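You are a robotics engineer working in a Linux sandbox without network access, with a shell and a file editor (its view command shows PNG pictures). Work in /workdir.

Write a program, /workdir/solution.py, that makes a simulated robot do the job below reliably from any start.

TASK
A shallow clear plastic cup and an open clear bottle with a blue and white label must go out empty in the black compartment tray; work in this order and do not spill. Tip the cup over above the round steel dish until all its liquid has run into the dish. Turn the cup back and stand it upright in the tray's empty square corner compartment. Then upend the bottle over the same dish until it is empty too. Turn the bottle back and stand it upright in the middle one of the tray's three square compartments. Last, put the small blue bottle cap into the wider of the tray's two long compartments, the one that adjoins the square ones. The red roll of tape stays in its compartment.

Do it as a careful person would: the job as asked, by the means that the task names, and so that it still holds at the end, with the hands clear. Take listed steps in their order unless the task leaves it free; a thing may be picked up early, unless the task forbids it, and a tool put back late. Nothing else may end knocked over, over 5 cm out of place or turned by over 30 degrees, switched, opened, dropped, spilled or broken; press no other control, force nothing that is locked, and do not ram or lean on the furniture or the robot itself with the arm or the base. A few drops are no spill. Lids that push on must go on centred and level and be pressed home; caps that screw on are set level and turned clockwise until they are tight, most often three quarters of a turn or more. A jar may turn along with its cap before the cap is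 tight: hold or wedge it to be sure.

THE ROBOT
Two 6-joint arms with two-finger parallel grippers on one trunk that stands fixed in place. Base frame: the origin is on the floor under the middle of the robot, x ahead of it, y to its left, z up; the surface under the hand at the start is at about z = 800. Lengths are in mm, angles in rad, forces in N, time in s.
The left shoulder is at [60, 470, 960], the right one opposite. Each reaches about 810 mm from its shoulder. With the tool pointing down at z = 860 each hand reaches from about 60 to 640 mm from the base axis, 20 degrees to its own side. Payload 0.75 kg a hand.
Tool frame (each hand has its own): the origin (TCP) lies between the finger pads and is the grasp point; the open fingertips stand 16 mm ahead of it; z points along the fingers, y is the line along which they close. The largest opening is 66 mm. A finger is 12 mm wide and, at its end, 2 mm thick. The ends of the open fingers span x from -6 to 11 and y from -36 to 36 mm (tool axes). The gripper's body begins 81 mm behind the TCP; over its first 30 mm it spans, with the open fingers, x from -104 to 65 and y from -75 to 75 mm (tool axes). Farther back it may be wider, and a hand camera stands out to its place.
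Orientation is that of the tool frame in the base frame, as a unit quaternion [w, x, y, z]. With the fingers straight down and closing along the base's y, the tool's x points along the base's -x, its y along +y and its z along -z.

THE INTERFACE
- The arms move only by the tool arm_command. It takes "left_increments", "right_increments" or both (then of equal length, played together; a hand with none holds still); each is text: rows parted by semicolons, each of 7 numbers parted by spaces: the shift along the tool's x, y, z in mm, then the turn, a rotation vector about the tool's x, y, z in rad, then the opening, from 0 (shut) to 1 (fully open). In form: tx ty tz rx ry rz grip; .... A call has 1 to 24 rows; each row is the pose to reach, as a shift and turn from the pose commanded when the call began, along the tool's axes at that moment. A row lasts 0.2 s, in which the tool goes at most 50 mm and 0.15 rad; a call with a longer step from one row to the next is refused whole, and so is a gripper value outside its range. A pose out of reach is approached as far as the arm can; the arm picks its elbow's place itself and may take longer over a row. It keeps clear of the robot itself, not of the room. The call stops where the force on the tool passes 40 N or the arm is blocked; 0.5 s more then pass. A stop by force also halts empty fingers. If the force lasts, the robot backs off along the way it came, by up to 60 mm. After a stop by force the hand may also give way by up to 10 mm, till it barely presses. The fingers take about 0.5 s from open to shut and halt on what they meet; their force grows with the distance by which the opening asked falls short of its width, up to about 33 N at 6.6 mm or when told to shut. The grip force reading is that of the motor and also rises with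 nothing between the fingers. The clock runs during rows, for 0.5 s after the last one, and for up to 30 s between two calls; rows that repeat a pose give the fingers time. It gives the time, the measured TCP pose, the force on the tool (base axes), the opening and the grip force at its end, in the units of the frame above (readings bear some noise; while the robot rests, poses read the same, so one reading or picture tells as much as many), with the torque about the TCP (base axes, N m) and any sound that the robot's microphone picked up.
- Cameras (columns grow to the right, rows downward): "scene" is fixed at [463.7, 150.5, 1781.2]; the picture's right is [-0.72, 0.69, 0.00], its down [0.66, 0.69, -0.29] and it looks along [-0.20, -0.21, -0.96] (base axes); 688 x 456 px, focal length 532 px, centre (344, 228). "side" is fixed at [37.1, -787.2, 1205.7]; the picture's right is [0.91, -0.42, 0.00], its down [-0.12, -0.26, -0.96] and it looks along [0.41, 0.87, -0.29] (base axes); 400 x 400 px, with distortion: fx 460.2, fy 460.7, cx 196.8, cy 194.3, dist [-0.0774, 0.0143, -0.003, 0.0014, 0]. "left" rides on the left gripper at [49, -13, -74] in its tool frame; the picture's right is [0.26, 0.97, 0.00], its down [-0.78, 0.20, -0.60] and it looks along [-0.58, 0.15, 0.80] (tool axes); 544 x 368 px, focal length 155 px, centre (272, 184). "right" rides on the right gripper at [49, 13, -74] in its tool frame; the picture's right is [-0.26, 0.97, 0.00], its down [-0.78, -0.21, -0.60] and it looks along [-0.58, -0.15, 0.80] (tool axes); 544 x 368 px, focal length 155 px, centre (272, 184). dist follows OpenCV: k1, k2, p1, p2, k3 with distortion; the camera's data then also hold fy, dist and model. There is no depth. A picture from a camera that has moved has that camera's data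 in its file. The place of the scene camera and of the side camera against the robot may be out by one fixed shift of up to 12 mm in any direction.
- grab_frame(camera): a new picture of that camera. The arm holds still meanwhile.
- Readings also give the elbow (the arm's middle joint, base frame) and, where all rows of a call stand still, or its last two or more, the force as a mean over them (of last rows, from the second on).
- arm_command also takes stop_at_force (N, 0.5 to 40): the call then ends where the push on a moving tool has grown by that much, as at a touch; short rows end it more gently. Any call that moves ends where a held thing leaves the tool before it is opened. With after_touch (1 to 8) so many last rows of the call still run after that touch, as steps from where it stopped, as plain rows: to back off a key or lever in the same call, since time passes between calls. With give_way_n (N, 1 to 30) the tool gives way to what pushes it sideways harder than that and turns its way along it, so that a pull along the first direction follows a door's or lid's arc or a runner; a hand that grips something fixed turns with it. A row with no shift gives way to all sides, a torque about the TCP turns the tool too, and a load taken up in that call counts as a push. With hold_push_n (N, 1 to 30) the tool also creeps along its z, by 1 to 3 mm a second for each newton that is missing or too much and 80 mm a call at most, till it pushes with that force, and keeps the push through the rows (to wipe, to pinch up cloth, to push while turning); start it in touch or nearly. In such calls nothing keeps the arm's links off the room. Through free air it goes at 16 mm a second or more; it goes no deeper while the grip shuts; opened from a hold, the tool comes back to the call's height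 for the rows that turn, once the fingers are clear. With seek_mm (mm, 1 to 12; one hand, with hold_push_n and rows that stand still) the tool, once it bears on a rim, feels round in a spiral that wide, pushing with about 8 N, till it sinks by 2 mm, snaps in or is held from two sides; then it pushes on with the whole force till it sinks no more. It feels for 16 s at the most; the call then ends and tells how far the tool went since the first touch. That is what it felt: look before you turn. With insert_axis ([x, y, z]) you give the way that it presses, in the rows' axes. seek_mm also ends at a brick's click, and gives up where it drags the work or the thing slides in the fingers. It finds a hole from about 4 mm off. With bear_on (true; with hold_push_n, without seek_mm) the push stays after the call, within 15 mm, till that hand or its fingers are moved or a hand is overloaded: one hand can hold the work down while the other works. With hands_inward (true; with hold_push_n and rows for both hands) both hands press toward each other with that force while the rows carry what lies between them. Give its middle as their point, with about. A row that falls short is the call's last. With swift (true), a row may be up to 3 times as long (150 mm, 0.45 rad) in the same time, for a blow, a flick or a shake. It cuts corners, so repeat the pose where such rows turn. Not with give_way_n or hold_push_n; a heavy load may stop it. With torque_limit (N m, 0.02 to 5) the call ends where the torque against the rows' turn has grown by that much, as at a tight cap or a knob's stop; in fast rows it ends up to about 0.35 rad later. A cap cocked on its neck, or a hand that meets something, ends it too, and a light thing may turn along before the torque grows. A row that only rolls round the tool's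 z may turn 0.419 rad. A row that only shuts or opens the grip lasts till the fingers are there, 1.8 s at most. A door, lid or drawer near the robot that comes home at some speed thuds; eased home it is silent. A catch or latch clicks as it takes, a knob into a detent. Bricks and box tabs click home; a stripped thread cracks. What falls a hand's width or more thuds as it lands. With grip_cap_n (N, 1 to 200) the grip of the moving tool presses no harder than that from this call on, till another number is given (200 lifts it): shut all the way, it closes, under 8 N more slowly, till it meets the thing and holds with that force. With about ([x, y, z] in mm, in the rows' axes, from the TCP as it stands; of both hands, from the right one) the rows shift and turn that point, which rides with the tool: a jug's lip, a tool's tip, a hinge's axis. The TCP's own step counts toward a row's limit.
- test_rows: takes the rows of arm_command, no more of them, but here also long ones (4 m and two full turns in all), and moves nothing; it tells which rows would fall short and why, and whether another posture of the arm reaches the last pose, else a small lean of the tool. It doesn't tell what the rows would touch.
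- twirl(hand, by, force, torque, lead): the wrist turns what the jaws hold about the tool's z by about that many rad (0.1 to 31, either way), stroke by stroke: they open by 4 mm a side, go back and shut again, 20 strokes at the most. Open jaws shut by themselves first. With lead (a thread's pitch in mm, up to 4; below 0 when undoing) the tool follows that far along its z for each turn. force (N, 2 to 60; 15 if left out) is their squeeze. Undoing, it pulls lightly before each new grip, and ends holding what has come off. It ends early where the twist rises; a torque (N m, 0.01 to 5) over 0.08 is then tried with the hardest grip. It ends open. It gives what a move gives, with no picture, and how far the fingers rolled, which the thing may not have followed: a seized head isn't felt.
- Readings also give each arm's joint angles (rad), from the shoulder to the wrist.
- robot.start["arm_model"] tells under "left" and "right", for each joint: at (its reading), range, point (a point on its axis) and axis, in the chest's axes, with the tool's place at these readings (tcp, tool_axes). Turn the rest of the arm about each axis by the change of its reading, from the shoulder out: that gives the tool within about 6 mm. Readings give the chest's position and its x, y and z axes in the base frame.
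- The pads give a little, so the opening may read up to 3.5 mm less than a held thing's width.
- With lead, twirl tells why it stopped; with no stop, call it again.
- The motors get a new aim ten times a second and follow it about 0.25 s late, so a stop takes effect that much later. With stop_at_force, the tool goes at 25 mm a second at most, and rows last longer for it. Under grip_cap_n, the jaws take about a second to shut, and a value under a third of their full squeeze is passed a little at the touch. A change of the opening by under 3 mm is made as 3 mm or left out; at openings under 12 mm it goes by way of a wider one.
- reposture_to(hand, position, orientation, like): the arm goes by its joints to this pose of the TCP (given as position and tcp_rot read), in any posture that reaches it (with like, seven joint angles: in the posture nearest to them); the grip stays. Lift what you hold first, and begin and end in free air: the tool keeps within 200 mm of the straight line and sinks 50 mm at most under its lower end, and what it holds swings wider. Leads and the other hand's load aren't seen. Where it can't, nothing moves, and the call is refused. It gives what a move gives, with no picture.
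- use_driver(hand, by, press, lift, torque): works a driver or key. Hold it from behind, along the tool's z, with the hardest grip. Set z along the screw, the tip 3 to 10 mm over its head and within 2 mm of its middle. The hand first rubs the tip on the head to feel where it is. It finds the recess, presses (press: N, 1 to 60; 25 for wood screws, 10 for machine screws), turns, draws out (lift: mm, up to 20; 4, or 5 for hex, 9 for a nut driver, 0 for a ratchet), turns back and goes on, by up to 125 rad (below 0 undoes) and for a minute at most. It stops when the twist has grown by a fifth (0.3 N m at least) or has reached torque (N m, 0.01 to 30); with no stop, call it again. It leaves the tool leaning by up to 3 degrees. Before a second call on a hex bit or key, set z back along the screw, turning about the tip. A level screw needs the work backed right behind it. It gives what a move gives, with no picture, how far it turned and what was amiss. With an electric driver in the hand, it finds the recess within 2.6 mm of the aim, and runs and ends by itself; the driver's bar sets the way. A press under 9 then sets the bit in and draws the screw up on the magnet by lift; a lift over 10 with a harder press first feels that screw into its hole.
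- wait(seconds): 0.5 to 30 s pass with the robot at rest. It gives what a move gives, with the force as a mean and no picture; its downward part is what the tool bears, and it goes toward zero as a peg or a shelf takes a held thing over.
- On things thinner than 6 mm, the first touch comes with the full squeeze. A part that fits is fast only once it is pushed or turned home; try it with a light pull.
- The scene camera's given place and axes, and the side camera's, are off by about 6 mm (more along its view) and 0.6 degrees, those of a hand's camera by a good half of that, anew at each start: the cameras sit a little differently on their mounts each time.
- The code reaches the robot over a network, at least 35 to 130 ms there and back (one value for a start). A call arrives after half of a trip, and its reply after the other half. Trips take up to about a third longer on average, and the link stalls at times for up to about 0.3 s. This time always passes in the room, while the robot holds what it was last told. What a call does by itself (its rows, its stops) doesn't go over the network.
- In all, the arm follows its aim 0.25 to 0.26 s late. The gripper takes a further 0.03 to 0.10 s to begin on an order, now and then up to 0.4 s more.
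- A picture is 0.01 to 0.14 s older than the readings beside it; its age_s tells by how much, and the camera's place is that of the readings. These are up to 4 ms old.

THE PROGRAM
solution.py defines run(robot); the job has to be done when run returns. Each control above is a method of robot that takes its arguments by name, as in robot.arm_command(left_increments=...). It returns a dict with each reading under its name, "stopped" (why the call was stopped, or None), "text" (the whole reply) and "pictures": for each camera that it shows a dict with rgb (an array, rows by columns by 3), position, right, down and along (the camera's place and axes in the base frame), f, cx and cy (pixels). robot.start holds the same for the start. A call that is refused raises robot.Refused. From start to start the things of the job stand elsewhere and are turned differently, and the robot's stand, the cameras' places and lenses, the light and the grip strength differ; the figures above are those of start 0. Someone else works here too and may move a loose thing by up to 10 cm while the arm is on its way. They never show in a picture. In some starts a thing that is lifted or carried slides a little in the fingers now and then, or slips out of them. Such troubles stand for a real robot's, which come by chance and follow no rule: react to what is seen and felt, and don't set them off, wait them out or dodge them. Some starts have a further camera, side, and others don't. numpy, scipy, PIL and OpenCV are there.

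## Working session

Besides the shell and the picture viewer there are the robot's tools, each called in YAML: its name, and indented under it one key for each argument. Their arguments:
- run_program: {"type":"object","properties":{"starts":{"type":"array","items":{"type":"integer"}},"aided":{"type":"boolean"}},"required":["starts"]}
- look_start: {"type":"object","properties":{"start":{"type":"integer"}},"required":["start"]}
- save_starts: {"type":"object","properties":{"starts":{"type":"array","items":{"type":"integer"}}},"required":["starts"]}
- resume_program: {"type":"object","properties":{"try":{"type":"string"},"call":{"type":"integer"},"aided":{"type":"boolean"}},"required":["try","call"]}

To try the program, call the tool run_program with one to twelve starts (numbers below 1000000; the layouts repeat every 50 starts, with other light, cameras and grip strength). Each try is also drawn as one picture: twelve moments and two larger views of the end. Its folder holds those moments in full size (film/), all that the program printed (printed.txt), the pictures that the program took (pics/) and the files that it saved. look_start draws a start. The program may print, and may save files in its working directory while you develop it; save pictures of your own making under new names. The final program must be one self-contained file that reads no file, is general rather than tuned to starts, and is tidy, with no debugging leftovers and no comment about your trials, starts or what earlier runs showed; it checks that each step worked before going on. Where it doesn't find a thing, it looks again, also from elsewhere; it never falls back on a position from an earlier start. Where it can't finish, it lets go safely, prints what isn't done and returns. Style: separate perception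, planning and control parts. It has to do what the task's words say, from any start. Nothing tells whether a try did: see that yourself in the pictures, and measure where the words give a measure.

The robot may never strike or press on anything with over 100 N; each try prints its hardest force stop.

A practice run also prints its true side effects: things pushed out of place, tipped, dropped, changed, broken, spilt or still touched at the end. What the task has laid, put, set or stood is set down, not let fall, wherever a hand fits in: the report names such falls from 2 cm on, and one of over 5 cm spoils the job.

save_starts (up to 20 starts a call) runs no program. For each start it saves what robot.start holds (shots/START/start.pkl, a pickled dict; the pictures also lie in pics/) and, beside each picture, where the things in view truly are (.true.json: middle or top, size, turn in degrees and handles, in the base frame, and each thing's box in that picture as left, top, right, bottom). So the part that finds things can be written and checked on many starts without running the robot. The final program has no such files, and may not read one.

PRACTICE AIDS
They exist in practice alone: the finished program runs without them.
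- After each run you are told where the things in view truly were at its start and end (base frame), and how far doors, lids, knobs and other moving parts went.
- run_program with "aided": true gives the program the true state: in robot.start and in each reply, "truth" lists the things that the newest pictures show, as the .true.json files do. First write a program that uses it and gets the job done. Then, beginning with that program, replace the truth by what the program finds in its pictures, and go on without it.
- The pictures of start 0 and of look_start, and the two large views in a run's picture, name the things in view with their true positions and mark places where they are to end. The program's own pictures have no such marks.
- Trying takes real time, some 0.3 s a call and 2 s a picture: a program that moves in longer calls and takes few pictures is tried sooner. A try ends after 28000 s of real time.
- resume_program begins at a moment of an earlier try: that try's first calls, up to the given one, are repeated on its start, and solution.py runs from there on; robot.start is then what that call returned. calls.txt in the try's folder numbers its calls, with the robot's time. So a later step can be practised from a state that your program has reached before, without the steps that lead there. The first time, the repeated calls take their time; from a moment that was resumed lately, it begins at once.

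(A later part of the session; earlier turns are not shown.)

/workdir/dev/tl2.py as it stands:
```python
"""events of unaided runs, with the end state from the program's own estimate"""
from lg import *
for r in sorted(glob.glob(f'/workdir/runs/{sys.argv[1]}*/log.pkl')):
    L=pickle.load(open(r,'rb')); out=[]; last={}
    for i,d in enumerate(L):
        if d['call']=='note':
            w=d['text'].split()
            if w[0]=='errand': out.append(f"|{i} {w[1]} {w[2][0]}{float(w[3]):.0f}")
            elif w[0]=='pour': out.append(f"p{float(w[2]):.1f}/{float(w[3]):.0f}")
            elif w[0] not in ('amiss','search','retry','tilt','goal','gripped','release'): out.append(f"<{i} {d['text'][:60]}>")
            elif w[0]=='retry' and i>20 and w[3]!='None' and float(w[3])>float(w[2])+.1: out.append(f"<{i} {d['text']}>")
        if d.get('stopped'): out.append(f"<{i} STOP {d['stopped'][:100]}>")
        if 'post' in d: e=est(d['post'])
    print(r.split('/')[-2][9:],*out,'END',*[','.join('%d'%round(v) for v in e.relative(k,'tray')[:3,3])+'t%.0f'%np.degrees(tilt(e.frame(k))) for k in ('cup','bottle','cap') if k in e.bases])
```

run_program:
  starts: [301,304,306,308,310,312,313,314,316,317,318,320]
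  aided: false

```text
start 301: the program ran to its end; ended at 364 s after 158 calls; force stops 0; side effects: none; picture: runs/051_start301/film.png
truly, at the start (base frame, mm): clear scrap cup middle [274.0, 277.0, 816.0], turned 163.0 degrees; steel dish middle [281.0, 27.0, 818.0], turned 59.0 degrees; tray top [297.0, -156.0, 804.0], turned -90.0 degrees; alcohol bottle middle [458.0, 152.0, 874.0], turned -136.0 degrees; tray top [297.0, -230.0, 804.0], turned -90.0 degrees; lid middle [440.0, 10.0, 808.0], turned -90.0 degrees; tray top [356.0, -230.0, 804.0], turned -90.0 degrees; parts tray middle [335.0, -230.0, 817.0], turned -90.0 degrees; insulating tape middle [297.0, -304.0, 813.0], turned -90.0 degrees; flight battery middle [535.0, 50.0, 814.0], turned -90.0 degrees; blue battery plug middle [535.0, -79.0, 804.0], turned 0.0 degrees; red lead of the blue battery middle [546.0, -25.0, 804.0]; black lead of the blue battery middle [556.0, -25.0, 803.0]; pitch stick middle [573.0, 267.0, 851.0], turned to 0.0 degrees (shut -26.0, open 26.0); radio transmitter middle [569.0, 310.0, 818.0], turned -90.0 degrees
truly, at the end (base frame, mm): clear scrap cup middle [296.0, -154.0, 822.0], turned -77.0 degrees; steel dish middle [281.0, 27.0, 818.0], turned 59.0 degrees; tray top [297.0, -155.0, 804.0], turned -90.0 degrees; alcohol bottle middle [298.0, -229.0, 878.0], turned -157.0 degrees; tray top [297.0, -229.0, 804.0], turned -90.0 degrees; lid middle [354.0, -158.0, 812.0], turned 37.0 degrees; tray top [357.0, -229.0, 804.0], turned -90.0 degrees; stubby screwdriver middle [410.0, 570.0, 816.0], turned -110.0 degrees; tail tricopter motor middle [577.0, -533.0, 866.0], turned to -0.0 degrees (shut 0.0, open 360.0); marker pen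 middle [280.0, 610.0, 809.0], turned -80.0 degrees; circuit board middle [515.0, 480.0, 804.0], turned -90.0 degrees; throttle stick middle [564.0, 353.0, 849.0], turned to -26.0 degrees (shut -26.0, open 26.0); insulating tape middle [297.0, -303.0, 813.0], turned -90.0 degrees; parts tray middle [335.0, -229.0, 817.0], turned -90.0 degrees; radio transmitter middle [569.0, 310.0, 818.0], turned -90.0 degrees; pitch stick middle [573.0, 267.0, 851.0], turned to 0.0 degrees (shut -26.0, open 26.0)
truly, parts that move: pitch stick turns from -26 (shut) to 26 (open) degrees: 0 at the start, 0 to 0 on the way, 0 at the end; throttle stick turns from -26 (shut) to 26 (open) degrees: -26 at the start, -26 to -26 on the way, -26 at the end; arming switch slides from 0 (shut) to 10 (open) mm: 0 at the start, 0 to 0 on the way, 0 at the end; right tricopter motor turns from 0 (shut) to 360 (open) degrees: -0 at the start, -0 to -0 on the way, -0 at the end; board holder thumbscrew turns from 0 (shut) to 300 (open) degrees: 300 at the start, 300 to 300 on the way, 300 at the end; tail tricopter motor turns from 0 (shut) to 360 (open) degrees: -0 at the start, -0 to -0 on the way, -0 at the end; radio power switch slides from 0 (shut) to 10 (open) mm: 0 at the start, 0 to 0 on the way, 0 at the end; front right motor turns from 0 (shut) to 360 (open) degrees: -0 at the start, -0 to -0 on the way, -0 at the end
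Done.

start 304: the program ran to its end; ended at 398 s after 193 calls; force stops 0; side effects: none; picture: runs/051_start304/film.png
truly, at the start (base frame, mm): clear scrap cup middle [361.0, 222.0, 816.0], turned 85.0 degrees; steel dish middle [289.0, 87.0, 818.0], turned 75.0 degrees; tray top [297.0, -56.0, 804.0], turned -90.0 degrees; alcohol bottle middle [476.0, 173.0, 874.0], turned -176.0 degrees; tray top [297.0, -130.0, 804.0], turned -90.0 degrees; lid middle [440.0, 110.0, 808.0], turned -90.0 degrees; tray top [356.0, -130.0, 804.0], turned -90.0 degrees; parts tray middle [335.0, -130.0, 817.0], turned -90.0 degrees; insulating tape middle [297.0, -204.0, 813.0], turned -90.0 degrees; arming switch middle [529.0, 370.0, 840.0], slid to 0.0 (shut 0.0, open 10.0); flight battery middle [535.0, 150.0, 814.0], turned -90.0 degrees; pitch stick middle [573.0, 367.0, 851.0], turned to 0.0 degrees (shut -26.0, open 26.0); red lead of the blue battery middle [546.0, 75.0, 804.0]; black lead of the blue battery middle [556.0, 75.0, 803.0]; radio transmitter middle [569.0, 410.0, 818.0], turned -90.0 degrees; blue battery plug middle [535.0, 22.0, 804.0], turned 0.0 degrees
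truly, at the end (base frame, mm): clear scrap cup middle [296.0, -53.0, 822.0], turned -77.0 degrees; steel dish middle [289.0, 87.0, 818.0], turned 75.0 degrees; tray top [298.0, -55.0, 804.0], turned -90.0 degrees; alcohol bottle middle [298.0, -130.0, 878.0], turned 151.0 degrees; tray top [298.0, -129.0, 804.0], turned -90.0 degrees; lid middle [355.0, -190.0, 812.0], turned -2.0 degrees; tray top [357.0, -129.0, 804.0], turned -90.0 degrees; tail tricopter motor middle [577.0, -433.0, 866.0], turned to -0.0 degrees (shut 0.0, open 360.0); arming switch middle [529.0, 370.0, 840.0], slid to 0.0 (shut 0.0, open 10.0); flight battery middle [440.0, -610.0, 814.0], turned -90.0 degrees; clockwise spare propeller middle [340.0, -610.0, 803.0], turned -78.0 degrees; pitch stick middle [573.0, 367.0, 851.0], turned to 0.0 degrees (shut -26.0, open 26.0); anticlockwise spare propeller middle [280.0, -610.0, 803.0], turned -96.0 degrees; radio transmitter middle [569.0, 410.0, 818.0], turned -90.0 degrees; flight battery middle [540.0, -610.0, 814.0], turned -90.0 degrees; red lead of the purple battery middle [451.0, -685.0, 804.0]
truly, parts that move: arming switch slides from 0 (shut) to 10 (open) mm: 0 at the start, 0 to 0 on the way, 0 at the end; pitch stick turns from -26 (shut) to 26 (open) degrees: 0 at the start, 0 to 0 on the way, 0 at the end; tail tricopter motor turns from 0 (shut) to 360 (open) degrees: -0 at the start, -0 to -0 on the way, -0 at the end; throttle stick turns from -26 (shut) to 26 (open) degrees: -26 at the start, -26 to -26 on the way, -26 at the end; right tricopter motor turns from 0 (shut) to 360 (open) degrees: -0 at the start, -0 to -0 on the way, -0 at the end; flight camera turns from 0 (shut) to 50 (open) degrees: 17 at the start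, 17 to 17 on the way, 17 at the end; front left motor turns from 0 (shut) to 360 (open) degrees: -0 at the start, -0 to -0 on the way, -0 at the end
Done.

start 306: the program ran to its end; ended at 476 s after 226 calls; force stops 0; side effects: none; picture: runs/051_start306/film.png
truly, at the start (base frame, mm): clear scrap cup middle [389.0, 390.0, 816.0], turned 131.0 degrees; steel dish middle [355.0, 50.0, 818.0], turned -90.0 degrees; tray top [297.0, -56.0, 804.0], turned -90.0 degrees; alcohol bottle middle [366.0, 149.0, 874.0], turned 28.0 degrees; tray top [297.0, -130.0, 804.0], turned -90.0 degrees; lid middle [440.0, 110.0, 808.0], turned -90.0 degrees; tray top [356.0, -130.0, 804.0], turned -90.0 degrees; parts tray middle [335.0, -130.0, 817.0], turned -90.0 degrees; insulating tape middle [297.0, -204.0, 813.0], turned -90.0 degrees; flight battery middle [535.0, 150.0, 814.0], turned -90.0 degrees; red lead of the blue battery middle [546.0, 75.0, 804.0]; blue battery plug middle [535.0, 21.0, 804.0], turned 0.0 degrees; black lead of the blue battery middle [556.0, 75.0, 803.0]; arming switch middle [529.0, 370.0, 840.0], slid to 0.0 (shut 0.0, open 10.0); pitch stick middle [573.0, 367.0, 851.0], turned to 0.0 degrees (shut -26.0, open 26.0); right tricopter motor middle [610.0, -179.0, 822.0], turned to -0.0 degrees (shut 0.0, open 360.0)
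truly, at the end (base frame, mm): clear scrap cup middle [292.0, -51.0, 825.0], turned -86.0 degrees; steel dish middle [355.0, 50.0, 818.0], turned -90.0 degrees; tray top [295.0, -53.0, 804.0], turned -90.0 degrees; alcohol bottle middle [294.0, -129.0, 878.0], turned 15.0 degrees; tray top [296.0, -127.0, 804.0], turned -90.0 degrees; lid middle [353.0, -186.0, 812.0], turned -26.0 degrees; tray top [355.0, -127.0, 804.0], turned -90.0 degrees; beeper switch middle [529.0, 460.0, 840.0], slid to 0.0 (shut 0.0, open 10.0); tail tricopter motor middle [577.0, -433.0, 866.0], turned to -0.0 degrees (shut 0.0, open 360.0); throttle stick middle [564.0, 453.0, 849.0], turned to -26.0 degrees (shut -26.0, open 26.0); arming switch middle [529.0, 370.0, 840.0], slid to 0.0 (shut 0.0, open 10.0); flight battery middle [440.0, -610.0, 814.0], turned -90.0 degrees; clockwise spare propeller middle [340.0, -610.0, 803.0], turned -78.0 degrees; radio power switch middle [577.0, 415.0, 840.0], slid to 0.0 (shut 0.0, open 10.0); pitch stick middle [573.0, 367.0, 851.0], turned to 0.0 degrees (shut -26.0, open 26.0); anticlockwise spare propeller middle [280.0, -610.0, 803.0], turned -96.0 degrees
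truly, parts that move: arming switch slides from 0 (shut) to 10 (open) mm: 0 at the start, 0 to 0 on the way, 0 at the end; pitch stick turns from -26 (shut) to 26 (open) degrees: 0 at the start, 0 to 0 on the way, 0 at the end; right tricopter motor turns from 0 (shut) to 360 (open) degrees: -0 at the start, -0 to -0 on the way, -0 at the end; tail tricopter motor turns from 0 (shut) to 360 (open) degrees: -0 at the start, -0 to -0 on the way, -0 at the end; beeper switch slides from 0 (shut) to 10 (open) mm: 0 at the start, 0 to 0 on the way, 0 at the end; throttle stick turns from -26 (shut) to 26 (open) degrees: -26 at the start, -26 to -26 on the way, -26 at the end; radio power switch slides from 0 (shut) to 10 (open) mm: 0 at the start, 0 to 0 on the way, 0 at the end; flight camera turns from 0 (shut) to 50 (open) degrees: 17 at the start, 17 to 17 on the way, 17 at the end
bottle: the right arm was stopped: stopped in row 6 (right hand): the held thing left the tool; the commanded pose is now the measured one
Done.

start 308: the program ran to its end; ended at 408 s after 201 calls; force stops 0; side effects: none; picture: runs/051_start308/film.png
truly, at the start (base frame, mm): clear scrap cup middle [330.0, 266.0, 816.0], turned -23.0 degrees; steel dish middle [339.0, 56.0, 818.0], turned 139.0 degrees; tray top [347.0, -106.0, 804.0], turned -90.0 degrees; alcohol bottle middle [463.0, 181.0, 874.0], turned -155.0 degrees; tray top [347.0, -180.0, 804.0], turned -90.0 degrees; lid middle [490.0, 60.0, 808.0], turned -90.0 degrees; tray top [406.0, -180.0, 804.0], turned -90.0 degrees; parts tray middle [385.0, -180.0, 817.0], turned -90.0 degrees; insulating tape middle [347.0, -254.0, 813.0], turned -90.0 degrees; flight battery middle [585.0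, 100.0, 814.0], turned -90.0 degrees; arming switch middle [579.0, 320.0, 840.0], slid to 0.0 (shut 0.0, open 10.0); pitch stick middle [623.0, 317.0, 851.0], turned to 0.0 degrees (shut -26.0, open 26.0); red lead of the blue battery middle [596.0, 25.0, 804.0]; black lead of the blue battery middle [606.0, 25.0, 803.0]; blue battery plug middle [585.0, -29.0, 804.0], turned 0.0 degrees; radio transmitter middle [619.0, 360.0, 818.0], turned -90.0 degrees
truly, at the end (base frame, mm): clear scrap cup middle [347.0, -102.0, 822.0], turned 154.0 degrees; steel dish middle [339.0, 56.0, 818.0], turned 139.0 degrees; tray top [348.0, -104.0, 804.0], turned -90.0 degrees; alcohol bottle middle [347.0, -174.0, 878.0], turned -160.0 degrees; tray top [348.0, -178.0, 804.0], turned -90.0 degrees; lid middle [403.0, -239.0, 812.0], turned 85.0 degrees; tray top [407.0, -178.0, 804.0], turned -90.0 degrees; stubby screwdriver middle [460.0, 620.0, 816.0], turned -110.0 degrees; tail tricopter motor middle [627.0, -483.0, 866.0], turned to -0.0 degrees (shut 0.0, open 360.0); marker pen middle [330.0, 660.0, 809.0], turned -80.0 degrees; clockwise spare propeller middle [390.0, -660.0, 803.0], turned -78.0 degrees; anticlockwise spare propeller middle [330.0, -660.0, 803.0], turned -96.0 degrees; throttle stick middle [614.0, 403.0, 849.0], turned to -26.0 degrees (shut -26.0, open 26.0); circuit board middle [565.0, 530.0, 804.0], turned -90.0 degrees; flight battery middle [490.0, -660.0, 814.0], turned -90.0 degrees; insulating tape middle [348.0, -252.0, 813.0], turned -90.0 degrees
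truly, parts that move: arming switch slides from 0 (shut) to 10 (open) mm: 0 at the start, 0 to 0 on the way, 0 at the end; pitch stick turns from -26 (shut) to 26 (open) degrees: 0 at the start, 0 to 0 on the way, 0 at the end; throttle stick turns from -26 (shut) to 26 (open) degrees: -26 at the start, -26 to -26 on the way, -26 at the end; right tricopter motor turns from 0 (shut) to 360 (open) degrees: -0 at the start, -0 to -0 on the way, -0 at the end; tail tricopter motor turns from 0 (shut) to 360 (open) degrees: -0 at the start, -0 to -0 on the way, -0 at the end; beeper switch slides from 0 (shut) to 10 (open) mm: 0 at the start, 0 to 0 on the way, 0 at the end; radio power switch slides from 0 (shut) to 10 (open) mm: 0 at the start, 0 to 0 on the way, 0 at the end; front left motor turns from 0 (shut) to 360 (open) degrees: -0 at the start, -0 to -0 on the way, -0 at the end
Done.

start 310: the program ran to its end; ended at 354 s after 157 calls; force stops 0; side effects: none; picture: runs/051_start310/film.png
truly, at the start (base frame, mm): clear scrap cup middle [426.0, 208.0, 816.0], turned 73.0 degrees; steel dish middle [336.0, -44.0, 818.0], turned -4.0 degrees; tray top [297.0, -156.0, 804.0], turned -90.0 degrees; alcohol bottle middle [294.0, 150.0, 874.0], turned 83.0 degrees; tray top [297.0, -230.0, 804.0], turned -90.0 degrees; lid middle [440.0, 10.0, 808.0], turned -90.0 degrees; tray top [356.0, -230.0, 804.0], turned -90.0 degrees; parts tray middle [335.0, -230.0, 817.0], turned -90.0 degrees; insulating tape middle [297.0, -304.0, 813.0], turned -90.0 degrees; flight battery middle [535.0, 50.0, 814.0], turned -90.0 degrees; arming switch middle [529.0, 270.0, 840.0], slid to 0.0 (shut 0.0, open 10.0); blue battery plug middle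 [535.0, -79.0, 804.0], turned 0.0 degrees; red lead of the blue battery middle [546.0, -25.0, 804.0]; pitch stick middle [573.0, 267.0, 851.0], turned to 0.0 degrees (shut -26.0, open 26.0); black lead of the blue battery middle [556.0, -25.0, 803.0]; right tricopter motor middle [610.0, -279.0, 822.0], turned to -0.0 degrees (shut 0.0, open 360.0)
truly, at the end (base frame, mm): clear scrap cup middle [297.0, -152.0, 822.0], turned 26.0 degrees; steel dish middle [336.0, -44.0, 818.0], turned -4.0 degrees; tray top [298.0, -154.0, 804.0], turned -90.0 degrees; alcohol bottle middle [297.0, -225.0, 878.0], turned 162.0 degrees; tray top [298.0, -228.0, 804.0], turned -90.0 degrees; lid middle [357.0, -155.0, 812.0], turned 24.0 degrees; tray top [357.0, -228.0, 804.0], turned -90.0 degrees; stubby screwdriver middle [410.0, 570.0, 816.0], turned -110.0 degrees; tail tricopter motor middle [577.0, -533.0, 866.0], turned to -0.0 degrees (shut 0.0, open 360.0); beeper switch middle [529.0, 360.0, 840.0], slid to 0.0 (shut 0.0, open 10.0); marker pen middle [280.0, 610.0, 809.0], turned -80.0 degrees; insulating tape middle [298.0, -302.0, 813.0], turned -90.0 degrees; arming switch middle [529.0, 270.0, 840.0], slid to 0.0 (shut 0.0, open 10.0); pitch stick middle [573.0, 267.0, 851.0], turned to 0.0 degrees (shut -26.0, open 26.0); radio transmitter middle [569.0, 310.0, 818.0], turned -90.0 degrees; flight battery middle [440.0, -710.0, 814.0], turned -90.0 degrees
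truly, parts that move: arming switch slides from 0 (shut) to 10 (open) mm: 0 at the start, 0 to 0 on the way, 0 at the end; pitch stick turns from -26 (shut) to 26 (open) degrees: 0 at the start, 0 to 0 on the way, 0 at the end; right tricopter motor turns from 0 (shut) to 360 (open) degrees: -0 at the start, -0 to -0 on the way, -0 at the end; tail tricopter motor turns from 0 (shut) to 360 (open) degrees: -0 at the start, -0 to -0 on the way, -0 at the end; beeper switch slides from 0 (shut) to 10 (open) mm: 0 at the start, 0 to 0 on the way, 0 at the end; throttle stick turns from -26 (shut) to 26 (open) degrees: -26 at the start, -26 to -26 on the way, -26 at the end; radio power switch slides from 0 (shut) to 10 (open) mm: 0 at the start, 0 to 0 on the way, 0 at the end; front left motor turns from 0 (shut) to 360 (open) degrees: -0 at the start, -0 to -0 on the way, -0 at the end
Done.

start 312: the program ran to its end; ended at 395 s after 199 calls; force stops 0; side effects: none; picture: runs/051_start312/film.png
truly, at the start (base frame, mm): clear scrap cup middle [341.0, 310.0, 816.0], turned -87.0 degrees; steel dish middle [292.0, 110.0, 818.0], turned -81.0 degrees; tray top [297.0, -56.0, 804.0], turned -90.0 degrees; alcohol bottle middle [456.0, 281.0, 874.0], turned 26.0 degrees; tray top [297.0, -130.0, 804.0], turned -90.0 degrees; lid middle [440.0, 110.0, 808.0], turned -90.0 degrees; tray top [356.0, -130.0, 804.0], turned -90.0 degrees; parts tray middle [335.0, -130.0, 817.0], turned -90.0 degrees; arming switch middle [529.0, 370.0, 840.0], slid to 0.0 (shut 0.0, open 10.0); insulating tape middle [297.0, -204.0, 813.0], turned -90.0 degrees; pitch stick middle [573.0, 367.0, 851.0], turned to 0.0 degrees (shut -26.0, open 26.0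); flight battery middle [535.0, 150.0, 814.0], turned -90.0 degrees; beeper switch middle [529.0, 460.0, 840.0], slid to 0.0 (shut 0.0, open 10.0); radio power switch middle [577.0, 415.0, 840.0], slid to 0.0 (shut 0.0, open 10.0); throttle stick middle [564.0, 453.0, 849.0], turned to -26.0 degrees (shut -26.0, open 26.0); blue battery plug middle [535.0, 21.0, 804.0], turned 0.0 degrees
truly, at the end (base frame, mm): clear scrap cup middle [296.0, -54.0, 822.0], turned -180.0 degrees; steel dish middle [292.0, 110.0, 818.0], turned -81.0 degrees; tray top [297.0, -56.0, 804.0], turned -90.0 degrees; alcohol bottle middle [299.0, -134.0, 878.0], turned -29.0 degrees; tray top [297.0, -130.0, 804.0], turned -90.0 degrees; lid middle [353.0, -189.0, 812.0], turned 10.0 degrees; tray top [356.0, -130.0, 804.0], turned -90.0 degrees; tail tricopter motor middle [577.0, -433.0, 866.0], turned to -0.0 degrees (shut 0.0, open 360.0); beeper switch middle [529.0, 460.0, 840.0], slid to 0.0 (shut 0.0, open 10.0); throttle stick middle [564.0, 453.0, 849.0], turned to -26.0 degrees (shut -26.0, open 26.0); arming switch middle [529.0, 370.0, 840.0], slid to 0.0 (shut 0.0, open 10.0); flight battery middle [440.0, -610.0, 814.0], turned -90.0 degrees; clockwise spare propeller middle [340.0, -610.0, 803.0], turned -78.0 degrees; radio power switch middle [577.0, 415.0, 840.0], slid to 0.0 (shut 0.0, open 10.0); pitch stick middle [573.0, 367.0, 851.0], turned to 0.0 degrees (shut -26.0, open 26.0); anticlockwise spare propeller middle [280.0, -610.0, 803.0], turned -96.0 degrees
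truly, parts that move: arming switch slides from 0 (shut) to 10 (open) mm: 0 at the start, 0 to 0 on the way, 0 at the end; pitch stick turns from -26 (shut) to 26 (open) degrees: 0 at the start, 0 to 0 on the way, 0 at the end; beeper switch slides from 0 (shut) to 10 (open) mm: 0 at the start, 0 to 0 on the way, 0 at the end; radio power switch slides from 0 (shut) to 10 (open) mm: 0 at the start, 0 to 0 on the way, 0 at the end; throttle stick turns from -26 (shut) to 26 (open) degrees: -26 at the start, -26 to -26 on the way, -26 at the end; right tricopter motor turns from 0 (shut) to 360 (open) degrees: -0 at the start, -0 to -0 on the way, -0 at the end; tail tricopter motor turns from 0 (shut) to 360 (open) degrees: -0 at the start, -0 to -0 on the way, -0 at the end; front left motor turns from 0 (shut) to 360 (open) degrees: -0 at the start, -0 to -0 on the way, -0 at the end
Done.

start 313: the program ran to its end; ended at 648 s after 294 calls; force stops 0; side effects: none; picture: runs/051_start313/film.png
truly, at the start (base frame, mm): clear scrap cup middle [284.0, 247.0, 816.0], turned 104.0 degrees; steel dish middle [309.0, -48.0, 818.0], turned -1.0 degrees; tray top [297.0, -156.0, 804.0], turned -90.0 degrees; alcohol bottle middle [280.0, 61.0, 874.0], turned -144.0 degrees; tray top [297.0, -230.0, 804.0], turned -90.0 degrees; lid middle [440.0, 10.0, 808.0], turned -90.0 degrees; tray top [356.0, -230.0, 804.0], turned -90.0 degrees; parts tray middle [335.0, -230.0, 817.0], turned -90.0 degrees; insulating tape middle [297.0, -304.0, 813.0], turned -90.0 degrees; blue battery plug middle [535.0, -78.0, 804.0], turned 0.0 degrees; right tricopter motor middle [610.0, -279.0, 822.0], turned to -0.0 degrees (shut 0.0, open 360.0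); flight battery middle [535.0, 50.0, 814.0], turned -90.0 degrees; arming switch middle [529.0, 270.0, 840.0], slid to 0.0 (shut 0.0, open 10.0); red lead of the blue battery middle [546.0, -25.0, 804.0]; black lead of the blue battery middle [556.0, -25.0, 803.0]; pitch stick middle [573.0, 267.0, 851.0], turned to 0.0 degrees (shut -26.0, open 26.0)
truly, at the end (base frame, mm): clear scrap cup middle [318.0, -194.0, 823.0], turned -3.0 degrees; steel dish middle [312.0, -54.0, 818.0], turned 1.0 degrees; tray top [318.0, -196.0, 804.0], turned -94.0 degrees; alcohol bottle middle [313.0, -267.0, 878.0], turned -72.0 degrees; tray top [313.0, -270.0, 804.0], turned -94.0 degrees; lid middle [375.0, -201.0, 812.0], turned 35.0 degrees; tray top [372.0, -274.0, 804.0], turned -94.0 degrees; stubby screwdriver middle [410.0, 570.0, 816.0], turned -110.0 degrees; tail tricopter motor middle [577.0, -533.0, 866.0], turned to -0.0 degrees (shut 0.0, open 360.0); beeper switch middle [529.0, 360.0, 840.0], slid to 0.0 (shut 0.0, open 10.0); insulating tape middle [309.0, -346.0, 813.0], turned -94.0 degrees; circuit board middle [515.0, 480.0, 804.0], turned -90.0 degrees; marker pen middle [280.0, 610.0, 809.0], turned -80.0 degrees; throttle stick middle [564.0, 353.0, 849.0], turned to -26.0 degrees (shut -26.0, open 26.0); parts tray middle [351.0, -273.0, 817.0], turned -94.0 degrees; arming switch middle [529.0, 270.0, 840.0], slid to 0.0 (shut 0.0, open 10.0)
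truly, parts that move: right tricopter motor turns from 0 (shut) to 360 (open) degrees: -0 at the start, -0 to -0 on the way, -0 at the end; arming switch slides from 0 (shut) to 10 (open) mm: 0 at the start, 0 to 0 on the way, 0 at the end; pitch stick turns from -26 (shut) to 26 (open) degrees: 0 at the start, 0 to 0 on the way, 0 at the end; beeper switch slides from 0 (shut) to 10 (open) mm: 0 at the start, 0 to 0 on the way, 0 at the end; throttle stick turns from -26 (shut) to 26 (open) degrees: -26 at the start, -26 to -26 on the way, -26 at the end; radio power switch slides from 0 (shut) to 10 (open) mm: 0 at the start, 0 to 0 on the way, 0 at the end; board holder thumbscrew turns from 0 (shut) to 300 (open) degrees: 300 at the start, 300 to 300 on the way, 300 at the end; front left motor turns from 0 (shut) to 360 (open) degrees: -0 at the start, -0 to -0 on the way, -0 at the end
cup: the dish has been moved
cup: the cup has caught on something
cup: the cup has caught on something
cup: the cup has caught on something
Done.

start 314: the program ran to its end; ended at 367 s after 170 calls; force stops 0; side effects: none; picture: runs/051_start314/film.png
truly, at the start (base frame, mm): clear scrap cup middle [277.0, 292.0, 816.0], turned 147.0 degrees; steel dish middle [278.0, 23.0, 818.0], turned -168.0 degrees; tray top [297.0, -106.0, 804.0], turned -90.0 degrees; alcohol bottle middle [416.0, 130.0, 874.0], turned 5.0 degrees; tray top [297.0, -180.0, 804.0], turned -90.0 degrees; lid middle [440.0, 60.0, 808.0], turned -90.0 degrees; tray top [356.0, -180.0, 804.0], turned -90.0 degrees; parts tray middle [335.0, -180.0, 817.0], turned -90.0 degrees; insulating tape middle [297.0, -254.0, 813.0], turned -90.0 degrees; flight battery middle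 [535.0, 100.0, 814.0], turned -90.0 degrees; blue battery plug middle [535.0, -29.0, 804.0], turned 0.0 degrees; red lead of the blue battery middle [546.0, 25.0, 804.0]; black lead of the blue battery middle [556.0, 25.0, 803.0]; arming switch middle [529.0, 320.0, 840.0], slid to 0.0 (shut 0.0, open 10.0); right tricopter motor middle [610.0, -229.0, 822.0], turned to -0.0 degrees (shut 0.0, open 360.0); pitch stick middle [573.0, 317.0, 851.0], turned to 0.0 degrees (shut -26.0, open 26.0)
truly, at the end (base frame, mm): clear scrap cup middle [296.0, -105.0, 822.0], turned -51.0 degrees; steel dish middle [278.0, 23.0, 818.0], turned -168.0 degrees; tray top [297.0, -106.0, 804.0], turned -90.0 degrees; alcohol bottle middle [300.0, -177.0, 878.0], turned -16.0 degrees; tray top [297.0, -180.0, 804.0], turned -90.0 degrees; lid middle [355.0, -239.0, 812.0], turned 35.0 degrees; tray top [356.0, -180.0, 804.0], turned -90.0 degrees; tail tricopter motor middle [577.0, -483.0, 866.0], turned to -0.0 degrees (shut 0.0, open 360.0); throttle stick middle [564.0, 403.0, 849.0], turned to -26.0 degrees (shut -26.0, open 26.0); stubby screwdriver middle [410.0, 620.0, 816.0], turned -110.0 degrees; arming switch middle [529.0, 320.0, 840.0], slid to 0.0 (shut 0.0, open 10.0); circuit board middle [515.0, 530.0, 804.0], turned -90.0 degrees; flight battery middle [440.0, -660.0, 814.0], turned -90.0 degrees; marker pen middle [280.0, 660.0, 809.0], turned -80.0 degrees; pitch stick middle [573.0, 317.0, 851.0], turned to 0.0 degrees (shut -26.0, open 26.0); clockwise spare propeller middle [340.0, -660.0, 803.0], turned -78.0 degrees
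truly, parts that move: arming switch slides from 0 (shut) to 10 (open) mm: 0 at the start, 0 to 0 on the way, 0 at the end; right tricopter motor turns from 0 (shut) to 360 (open) degrees: -0 at the start, -0 to -0 on the way, -0 at the end; pitch stick turns from -26 (shut) to 26 (open) degrees: 0 at the start, 0 to 0 on the way, 0 at the end; tail tricopter motor turns from 0 (shut) to 360 (open) degrees: -0 at the start, -0 to -0 on the way, -0 at the end; throttle stick turns from -26 (shut) to 26 (open) degrees: -26 at the start, -26 to -26 on the way, -26 at the end; radio power switch slides from 0 (shut) to 10 (open) mm: 0 at the start, 0 to 0 on the way, 0 at the end; beeper switch slides from 0 (shut) to 10 (open) mm: 0 at the start, 0 to 0 on the way, 0 at the end; flight camera turns from 0 (shut) to 50 (open) degrees: 17 at the start, 17 to 17 on the way, 17 at the end
Done.

start 316: the program ran to its end; ended at 399 s after 197 calls; force stops 0; side effects: none; picture: runs/051_start316/film.png
truly, at the start (base frame, mm): clear scrap cup middle [333.0, 325.0, 816.0], turned 65.0 degrees; steel dish middle [326.0, 145.0, 818.0], turned -53.0 degrees; tray top [347.0, -56.0, 804.0], turned -90.0 degrees; alcohol bottle middle [461.0, 208.0, 874.0], turned -69.0 degrees; tray top [347.0, -130.0, 804.0], turned -90.0 degrees; lid middle [490.0, 110.0, 808.0], turned -90.0 degrees; tray top [406.0, -130.0, 804.0], turned -90.0 degrees; parts tray middle [385.0, -130.0, 817.0], turned -90.0 degrees; insulating tape middle [347.0, -204.0, 813.0], turned -90.0 degrees; pitch stick middle [623.0, 367.0, 851.0], turned to 0.0 degrees (shut -26.0, open 26.0); throttle stick middle [614.0, 453.0, 849.0], turned to -26.0 degrees (shut -26.0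, open 26.0); radio transmitter middle [619.0, 410.0, 818.0], turned -90.0 degrees; flight battery middle [585.0, 150.0, 814.0], turned -90.0 degrees; blue battery plug middle [585.0, 22.0, 804.0], turned 0.0 degrees; red lead of the blue battery middle [596.0, 75.0, 804.0]; circuit board middle [565.0, 580.0, 804.0], turned -90.0 degrees
truly, at the end (base frame, mm): clear scrap cup middle [347.0, -53.0, 822.0], turned -26.0 degrees; steel dish middle [326.0, 145.0, 818.0], turned -53.0 degrees; tray top [348.0, -55.0, 804.0], turned -90.0 degrees; alcohol bottle middle [347.0, -125.0, 878.0], turned -100.0 degrees; tray top [348.0, -129.0, 804.0], turned -90.0 degrees; lid middle [405.0, -202.0, 812.0], turned 9.0 degrees; tray top [407.0, -129.0, 804.0], turned -90.0 degrees; clockwise spare propeller middle [390.0, -610.0, 803.0], turned -78.0 degrees; anticlockwise spare propeller middle [330.0, -610.0, 803.0], turned -96.0 degrees; flight battery middle [490.0, -610.0, 814.0], turned -90.0 degrees; tail tricopter motor middle [627.0, -433.0, 866.0], turned to -0.0 degrees (shut 0.0, open 360.0); throttle stick middle [614.0, 453.0, 849.0], turned to -26.0 degrees (shut -26.0, open 26.0); pitch stick middle [623.0, 367.0, 851.0], turned to 0.0 degrees (shut -26.0, open 26.0); stubby screwdriver middle [460.0, 670.0, 816.0], turned -110.0 degrees; circuit board middle [565.0, 580.0, 804.0], turned -90.0 degrees; radio transmitter middle [619.0, 410.0, 818.0], turned -90.0 degrees
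truly, parts that move: pitch stick turns from -26 (shut) to 26 (open) degrees: 0 at the start, 0 to 0 on the way, 0 at the end; throttle stick turns from -26 (shut) to 26 (open) degrees: -26 at the start, -26 to -26 on the way, -26 at the end; tail tricopter motor turns from 0 (shut) to 360 (open) degrees: -0 at the start, -0 to -0 on the way, -0 at the end; right tricopter motor turns from 0 (shut) to 360 (open) degrees: -0 at the start, -0 to -0 on the way, -0 at the end; arming switch slides from 0 (shut) to 10 (open) mm: 0 at the start, 0 to 0 on the way, 0 at the end; beeper switch slides from 0 (shut) to 10 (open) mm: 0 at the start, 0 to 0 on the way, 0 at the end; radio power switch slides from 0 (shut) to 10 (open) mm: 0 at the start, 0 to 0 on the way, 0 at the end; front left motor turns from 0 (shut) to 360 (open) degrees: -0 at the start, -0 to -0 on the way, -0 at the end
Done.

start 317: the program ran to its end; ended at 411 s after 198 calls; force stops 0; side effects: none; picture: runs/051_start317/film.png
truly, at the start (base frame, mm): clear scrap cup middle [291.0, 257.0, 816.0], turned 24.0 degrees; steel dish middle [358.0, 68.0, 818.0], turned 104.0 degrees; tray top [297.0, -56.0, 804.0], turned -90.0 degrees; alcohol bottle middle [465.0, 279.0, 874.0], turned 71.0 degrees; tray top [297.0, -130.0, 804.0], turned -90.0 degrees; lid middle [440.0, 110.0, 808.0], turned -90.0 degrees; tray top [356.0, -130.0, 804.0], turned -90.0 degrees; parts tray middle [335.0, -130.0, 817.0], turned -90.0 degrees; insulating tape middle [297.0, -204.0, 813.0], turned -90.0 degrees; flight battery middle [535.0, 150.0, 814.0], turned -90.0 degrees; arming switch middle [529.0, 370.0, 840.0], slid to 0.0 (shut 0.0, open 10.0); blue battery plug middle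 [535.0, 22.0, 804.0], turned 0.0 degrees; red lead of the blue battery middle [546.0, 75.0, 804.0]; black lead of the blue battery middle [556.0, 75.0, 803.0]; pitch stick middle [573.0, 367.0, 851.0], turned to 0.0 degrees (shut -26.0, open 26.0); radio power switch middle [577.0, 415.0, 840.0], slid to 0.0 (shut 0.0, open 10.0)
truly, at the end (base frame, mm): clear scrap cup middle [298.0, -52.0, 822.0], turned 180.0 degrees; steel dish middle [358.0, 68.0, 818.0], turned 104.0 degrees; tray top [298.0, -54.0, 804.0], turned -90.0 degrees; alcohol bottle middle [294.0, -127.0, 878.0], turned 42.0 degrees; tray top [298.0, -128.0, 804.0], turned -90.0 degrees; lid middle [357.0, -189.0, 812.0], turned -51.0 degrees; tray top [358.0, -128.0, 804.0], turned -90.0 degrees; throttle stick middle [564.0, 453.0, 849.0], turned to -26.0 degrees (shut -26.0, open 26.0); tail tricopter motor middle [577.0, -433.0, 866.0], turned to -0.0 degrees (shut 0.0, open 360.0); arming switch middle [529.0, 370.0, 840.0], slid to 0.0 (shut 0.0, open 10.0); flight battery middle [440.0, -610.0, 814.0], turned -90.0 degrees; radio power switch middle [577.0, 415.0, 840.0], slid to 0.0 (shut 0.0, open 10.0); pitch stick middle [573.0, 367.0, 851.0], turned to 0.0 degrees (shut -26.0, open 26.0); clockwise spare propeller middle [340.0, -610.0, 803.0], turned -78.0 degrees; anticlockwise spare propeller middle [280.0, -610.0, 803.0], turned -96.0 degrees; radio transmitter middle [569.0, 410.0, 818.0], turned -90.0 degrees
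truly, parts that move: arming switch slides from 0 (shut) to 10 (open) mm: 0 at the start, 0 to 0 on the way, 0 at the end; pitch stick turns from -26 (shut) to 26 (open) degrees: 0 at the start, 0 to 0 on the way, 0 at the end; radio power switch slides from 0 (shut) to 10 (open) mm: 0 at the start, 0 to 0 on the way, 0 at the end; tail tricopter motor turns from 0 (shut) to 360 (open) degrees: -0 at the start, -0 to -0 on the way, -0 at the end; throttle stick turns from -26 (shut) to 26 (open) degrees: -26 at the start, -26 to -26 on the way, -26 at the end; right tricopter motor turns from 0 (shut) to 360 (open) degrees: -0 at the start, -0 to -0 on the way, -0 at the end; beeper switch slides from 0 (shut) to 10 (open) mm: 0 at the start, 0 to 0 on the way, 0 at the end; front left motor turns from 0 (shut) to 360 (open) degrees: -0 at the start, -0 to -0 on the way, -0 at the end
Done.

start 318: the program ran to its end; ended at 386 s after 175 calls; force stops 0; side effects: none; picture: runs/051_start318/film.png
truly, at the start (base frame, mm): clear scrap cup middle [302.0, 283.0, 816.0], turned -43.0 degrees; steel dish middle [296.0, 36.0, 818.0], turned -84.0 degrees; tray top [297.0, -106.0, 804.0], turned -90.0 degrees; alcohol bottle middle [326.0, 144.0, 874.0], turned 51.0 degrees; tray top [297.0, -180.0, 804.0], turned -90.0 degrees; lid middle [440.0, 60.0, 808.0], turned -90.0 degrees; tray top [356.0, -180.0, 804.0], turned -90.0 degrees; parts tray middle [335.0, -180.0, 817.0], turned -90.0 degrees; insulating tape middle [297.0, -254.0, 813.0], turned -90.0 degrees; flight battery middle [535.0, 100.0, 814.0], turned -90.0 degrees; blue battery plug middle [535.0, -29.0, 804.0], turned 0.0 degrees; red lead of the blue battery middle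 [546.0, 25.0, 804.0]; black lead of the blue battery middle [556.0, 25.0, 803.0]; arming switch middle [529.0, 320.0, 840.0], slid to 0.0 (shut 0.0, open 10.0)
truly, at the end (base frame, mm): clear scrap cup middle [297.0, -102.0, 825.0], turned 64.0 degrees; steel dish middle [296.0, 36.0, 818.0], turned -84.0 degrees; tray top [298.0, -104.0, 804.0], turned -90.0 degrees; alcohol bottle middle [298.0, -175.0, 878.0], turned 24.0 degrees; tray top [298.0, -178.0, 804.0], turned -90.0 degrees; lid middle [356.0, -239.0, 812.0], turned 36.0 degrees; tray top [357.0, -178.0, 804.0], turned -90.0 degrees; tail tricopter motor middle [577.0, -483.0, 866.0], turned to -0.0 degrees (shut 0.0, open 360.0); beeper switch middle [529.0, 410.0, 840.0], slid to 0.0 (shut 0.0, open 10.0); throttle stick middle [564.0, 403.0, 849.0], turned to -26.0 degrees (shut -26.0, open 26.0); stubby screwdriver middle [410.0, 620.0, 816.0], turned -110.0 degrees; circuit board middle [515.0, 530.0, 804.0], turned -90.0 degrees; arming switch middle [529.0, 320.0, 840.0], slid to 0.0 (shut 0.0, open 10.0); flight battery middle [440.0, -660.0, 814.0], turned -90.0 degrees; clockwise spare propeller middle [340.0, -660.0, 803.0], turned -78.0 degrees; anticlockwise spare propeller middle [280.0, -660.0, 803.0], turned -96.0 degrees
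truly, parts that move: arming switch slides from 0 (shut) to 10 (open) mm: 0 at the start, 0 to 0 on the way, 0 at the end; tail tricopter motor turns from 0 (shut) to 360 (open) degrees: -0 at the start, -0 to -0 on the way, -0 at the end; beeper switch slides from 0 (shut) to 10 (open) mm: 0 at the start, 0 to 0 on the way, 0 at the end; throttle stick turns from -26 (shut) to 26 (open) degrees: -26 at the start, -26 to -26 on the way, -26 at the end; pitch stick turns from -26 (shut) to 26 (open) degrees: 0 at the start, 0 to 0 on the way, 0 at the end; right tricopter motor turns from 0 (shut) to 360 (open) degrees: -0 at the start, -0 to -0 on the way, -0 at the end; front left motor turns from 0 (shut) to 360 (open) degrees: -0 at the start, -0 to -0 on the way, -0 at the end; flight camera turns from 0 (shut) to 50 (open) degrees: 17 at the start, 17 to 17 on the way, 17 at the end
bottle: the right arm was stopped: out of reach
Done.

start 320: the program ran to its end; ended at 350 s after 163 calls; force stops 0; side effects: none; picture: runs/051_start320/film.png
truly, at the start (base frame, mm): clear scrap cup middle [448.0, 219.0, 816.0], turned 131.0 degrees; steel dish middle [331.0, 22.0, 818.0], turned 115.0 degrees; tray top [347.0, -156.0, 804.0], turned -90.0 degrees; alcohol bottle middle [497.0, 111.0, 874.0], turned -154.0 degrees; tray top [347.0, -230.0, 804.0], turned -90.0 degrees; lid middle [490.0, 10.0, 808.0], turned -90.0 degrees; tray top [406.0, -230.0, 804.0], turned -90.0 degrees; parts tray middle [385.0, -230.0, 817.0], turned -90.0 degrees; insulating tape middle [347.0, -304.0, 813.0], turned -90.0 degrees; flight battery middle [585.0, 50.0, 814.0], turned -90.0 degrees; blue battery plug middle [585.0, -79.0, 804.0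], turned 0.0 degrees; red lead of the blue battery middle [596.0, -25.0, 804.0]; pitch stick middle [623.0, 267.0, 851.0], turned to 0.0 degrees (shut -26.0, open 26.0); black lead of the blue battery middle [606.0, -25.0, 803.0]
truly, at the end (base frame, mm): clear scrap cup middle [347.0, -153.0, 825.0], turned -170.0 degrees; steel dish middle [331.0, 22.0, 818.0], turned 115.0 degrees; tray top [348.0, -155.0, 804.0], turned -90.0 degrees; alcohol bottle middle [351.0, -228.0, 878.0], turned 165.0 degrees; tray top [347.0, -229.0, 804.0], turned -90.0 degrees; lid middle [405.0, -155.0, 812.0], turned 42.0 degrees; tray top [407.0, -229.0, 804.0], turned -90.0 degrees; stubby screwdriver middle [460.0, 570.0, 816.0], turned -110.0 degrees; marker pen middle [330.0, 610.0, 809.0], turned -80.0 degrees; insulating tape middle [347.0, -303.0, 813.0], turned -90.0 degrees; tail tricopter motor middle [627.0, -533.0, 866.0], turned to -0.0 degrees (shut 0.0, open 360.0); circuit board middle [565.0, 480.0, 804.0], turned -90.0 degrees; throttle stick middle [614.0, 353.0, 849.0], turned to -26.0 degrees (shut -26.0, open 26.0); parts tray middle [385.0, -229.0, 817.0], turned -90.0 degrees; clockwise spare propeller middle [390.0, -710.0, 803.0], turned -78.0 degrees; anticlockwise spare propeller middle [330.0, -710.0, 803.0], turned -96.0 degrees
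truly, parts that move: pitch stick turns from -26 (shut) to 26 (open) degrees: 0 at the start, 0 to 0 on the way, 0 at the end; throttle stick turns from -26 (shut) to 26 (open) degrees: -26 at the start, -26 to -26 on the way, -26 at the end; flight camera turns from 0 (shut) to 50 (open) degrees: 17 at the start, 17 to 17 on the way, 17 at the end; arming switch slides from 0 (shut) to 10 (open) mm: 0 at the start, 0 to 0 on the way, 0 at the end; right tricopter motor turns from 0 (shut) to 360 (open) degrees: -0 at the start, -0 to -0 on the way, -0 at the end; tail tricopter motor turns from 0 (shut) to 360 (open) degrees: -0 at the start, -0 to -0 on the way, -0 at the end; beeper switch slides from 0 (shut) to 10 (open) mm: 0 at the start, 0 to 0 on the way, 0 at the end
Done.
```

```bash
cd /workdir/dev; export OMP_NUM_THREADS=1 OPENBLAS_NUM_THREADS=1; python tl2.py 051
```

```text
301 |14 cup l53 p1.2/115 |67 cup r90 <83 seat True 5.55 0.82> |88 bottle l23 p3.0/138 |142 cap r67 END -39,74,5t2 -37,0,4t0 18,71,4t0
304 |14 cup l60 p1.1/115 |68 cup r90 <83 seat True 5.3 1.55> |89 bottle l23 p3.1/139 |145 cap l82 |188 cap r67 END -39,75,4t1 -39,0,4t0 19,-61,4t0
306 |14 cup l45 p4.8/103 |69 cup r90 <84 seat True 8.16 7.03> |90 bottle r23 <107 STOP stopped in row 6 (right hand): the held thing left the tool; the commanded pose is now the measured > <108 TROUBLE the right arm was stopped: stopped in row 6 (right h> |120 bottle l23 p3.0/139 |181 cap l90 |223 cap r60 END -42,76,7t6 -41,-2,4t0 18,-59,4t0
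308 |14 cup l60 p0.9/115 |68 cup r90 <84 seat True 4.96 1.47> |89 bottle l23 p3.0/138 |144 cap l74 |187 cap r67 END -39,75,4t0 -39,5,4t0 17,-60,4t0
310 |14 cup l60 p1.0/115 |68 cup r90 <84 seat True 5.84 1.71> |89 bottle r23 p3.1/139 |148 cap r67 END -40,75,6t2 -39,2,4t0 21,73,4t0
312 |14 cup l53 p1.0/115 |66 cup r90 <83 seat True 5.19 1.98> |89 bottle l23 <115 retry dish 0.33 1.0> p3.1/139 |152 cap l82 |191 cap r67 END -39,75,5t0 -37,-4,4t0 17,-60,4t0
313 |14 cup l53 <20 loosened cup 0.47 0.73> <28 retry cup 0.21 0.73> <50 retry dish 0.16 0.32> p2.9/115 <68 retry dish 0.19 0.5> <69 loosened dish 0.19 0.5> <72 retry tray 0.27 0.54> <80 retry dish 0.21 0.39> <85 TROUBLE the dish has been moved> <97 retry dish 0.21 0.71> <98 loosened dish 0.21 0.71> <113 retry tray 0.14 0.55> <132 TROUBLE the cup has caught on something> <135 retry tray 0.53 0.96> <136 loosened tray 0.53 0.96> <157 retry cup 0.14 0.25> <160 retry tray 0.25 0.46> <177 retry cup 0.55 0.93> <180 TROUBLE the cup has caught on something> <183 retry tray 0.6 0.98> <184 loosened tray 0.6 0.98> <185 retry cup 0.09 0.21> <194 retry cup 0.06 0.21> <203 retry tray 0.6 0.98> <204 loosened tray 0.6 0.98> <205 retry cup 0.14 0.26> <215 retry tray 0.07 0.42> <218 retry tray 0.23 0.98> <219 loosened tray 0.23 0.98> <229 TROUBLE the cup has caught on something> <232 retry tray 0.23 0.98> <233 loosened tray 0.23 0.98> <242 retry cup 0.11 0.97> <243 loosened cup 0.11 0.97> |262 cup r53 |310 cup r90 <326 seat True 5.42 4.91> |331 bottle r23 p3.0/138 |394 cap r67 END -39,76,6t1 -41,3,4t0 18,72,4t0
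314 |14 cup l60 p1.2/115 |77 cup r90 <93 seat True 4.95 0.67> |98 bottle r23 p3.0/138 |154 cap r60 END -40,74,6t3 -35,3,4t0 19,-59,4t0
316 |14 cup l53 p1.1/115 |72 cup r90 <89 seat True 4.94 1.99> |95 bottle l23 p3.1/138 |153 cap l82 |195 cap r74 END -39,75,4t1 -39,4,4t0 19,-74,4t0
317 |14 cup l60 p0.9/115 |70 cup r90 <86 seat True 5.1 1.82> |92 bottle l23 p3.1/138 |148 cap l74 |189 cap r67 END -39,75,5t0 -43,1,4t0 21,-61,4t0
318 |14 cup l53 <42 retry dish 0.36 0.73> p1.5/115 |81 cup r90 <98 seat True 6.65 2.12> |103 bottle r23 p3.1/138 <158 TROUBLE the right arm was stopped: out of reach> |169 cap r60 END -39,73,9t2 -38,3,4t0 20,-61,4t0
320 |14 cup l45 p1.1/115 |74 cup r90 <89 seat True 8.45 0.99> |94 bottle r17 p3.0/139 |150 cap r60 END -40,75,8t2 -35,1,4t0 19,73,4t0
```

```bash
cd /workdir; ls; ls dev src; wc -l src/*.py solution.py
```

```text
dev
pics
runs
shots
solution.py
src
start0
dev:
a1.py
a10.py
a11.py
a12.py
a13.py
a2.py
a3.py
a4.py
a5.py
a6.py
a7.py
a8.py
a9.py
bm.py
build.sh
c1.py
c2.py
c3.py
cal0.pkl
cal1.pkl
calib.py
calib2.py
cq.py
crop.py
ct.pkl
ct.py
d0.txt
d1.py
d1.txt
d2.py
dd.py
df.py
e1.py
e10.py
e11.py
e12.py
e13.py
e2.py
e3.py
e4.py
e5.py
e6.py
e7.py
e8.py
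e9.py
ed.py
faults.py
fit0.py
hp.py
hs.py
ih.py
inj.py
k1.py
lg.py
lib0.py
m1.png
m2.png
m3.png
mk.sh
mont.py
ms.py
ms2.py
o5.pkl
off.py
opt.py
ph.py
pics.py
pl1.py
pl2.py
poses1.pkl
poses2.pkl
pours.pkl
pr.py
rows8.py
rp.py
s1.py
sh.py
sl.py
sq.py
src_012
src_050
stub_head.py
tab.py
tl.py
tl2.py
tr.py
transits.pkl
wrap.py
zm.py

src:
p1_kin.py
p2_shapes.py
p3_percept.py
p4_find.py
p5_eyes.py
p6_plan.py
p7_control.py
p8_job.py
   228 src/p1_kin.py
   183 src/p2_shapes.py
   314 src/p3_percept.py
    88 src/p4_find.py
   146 src/p5_eyes.py
   415 src/p6_plan.py
   115 src/p7_control.py
   365 src/p8_job.py
  1892 solution.py
  3746 total
```

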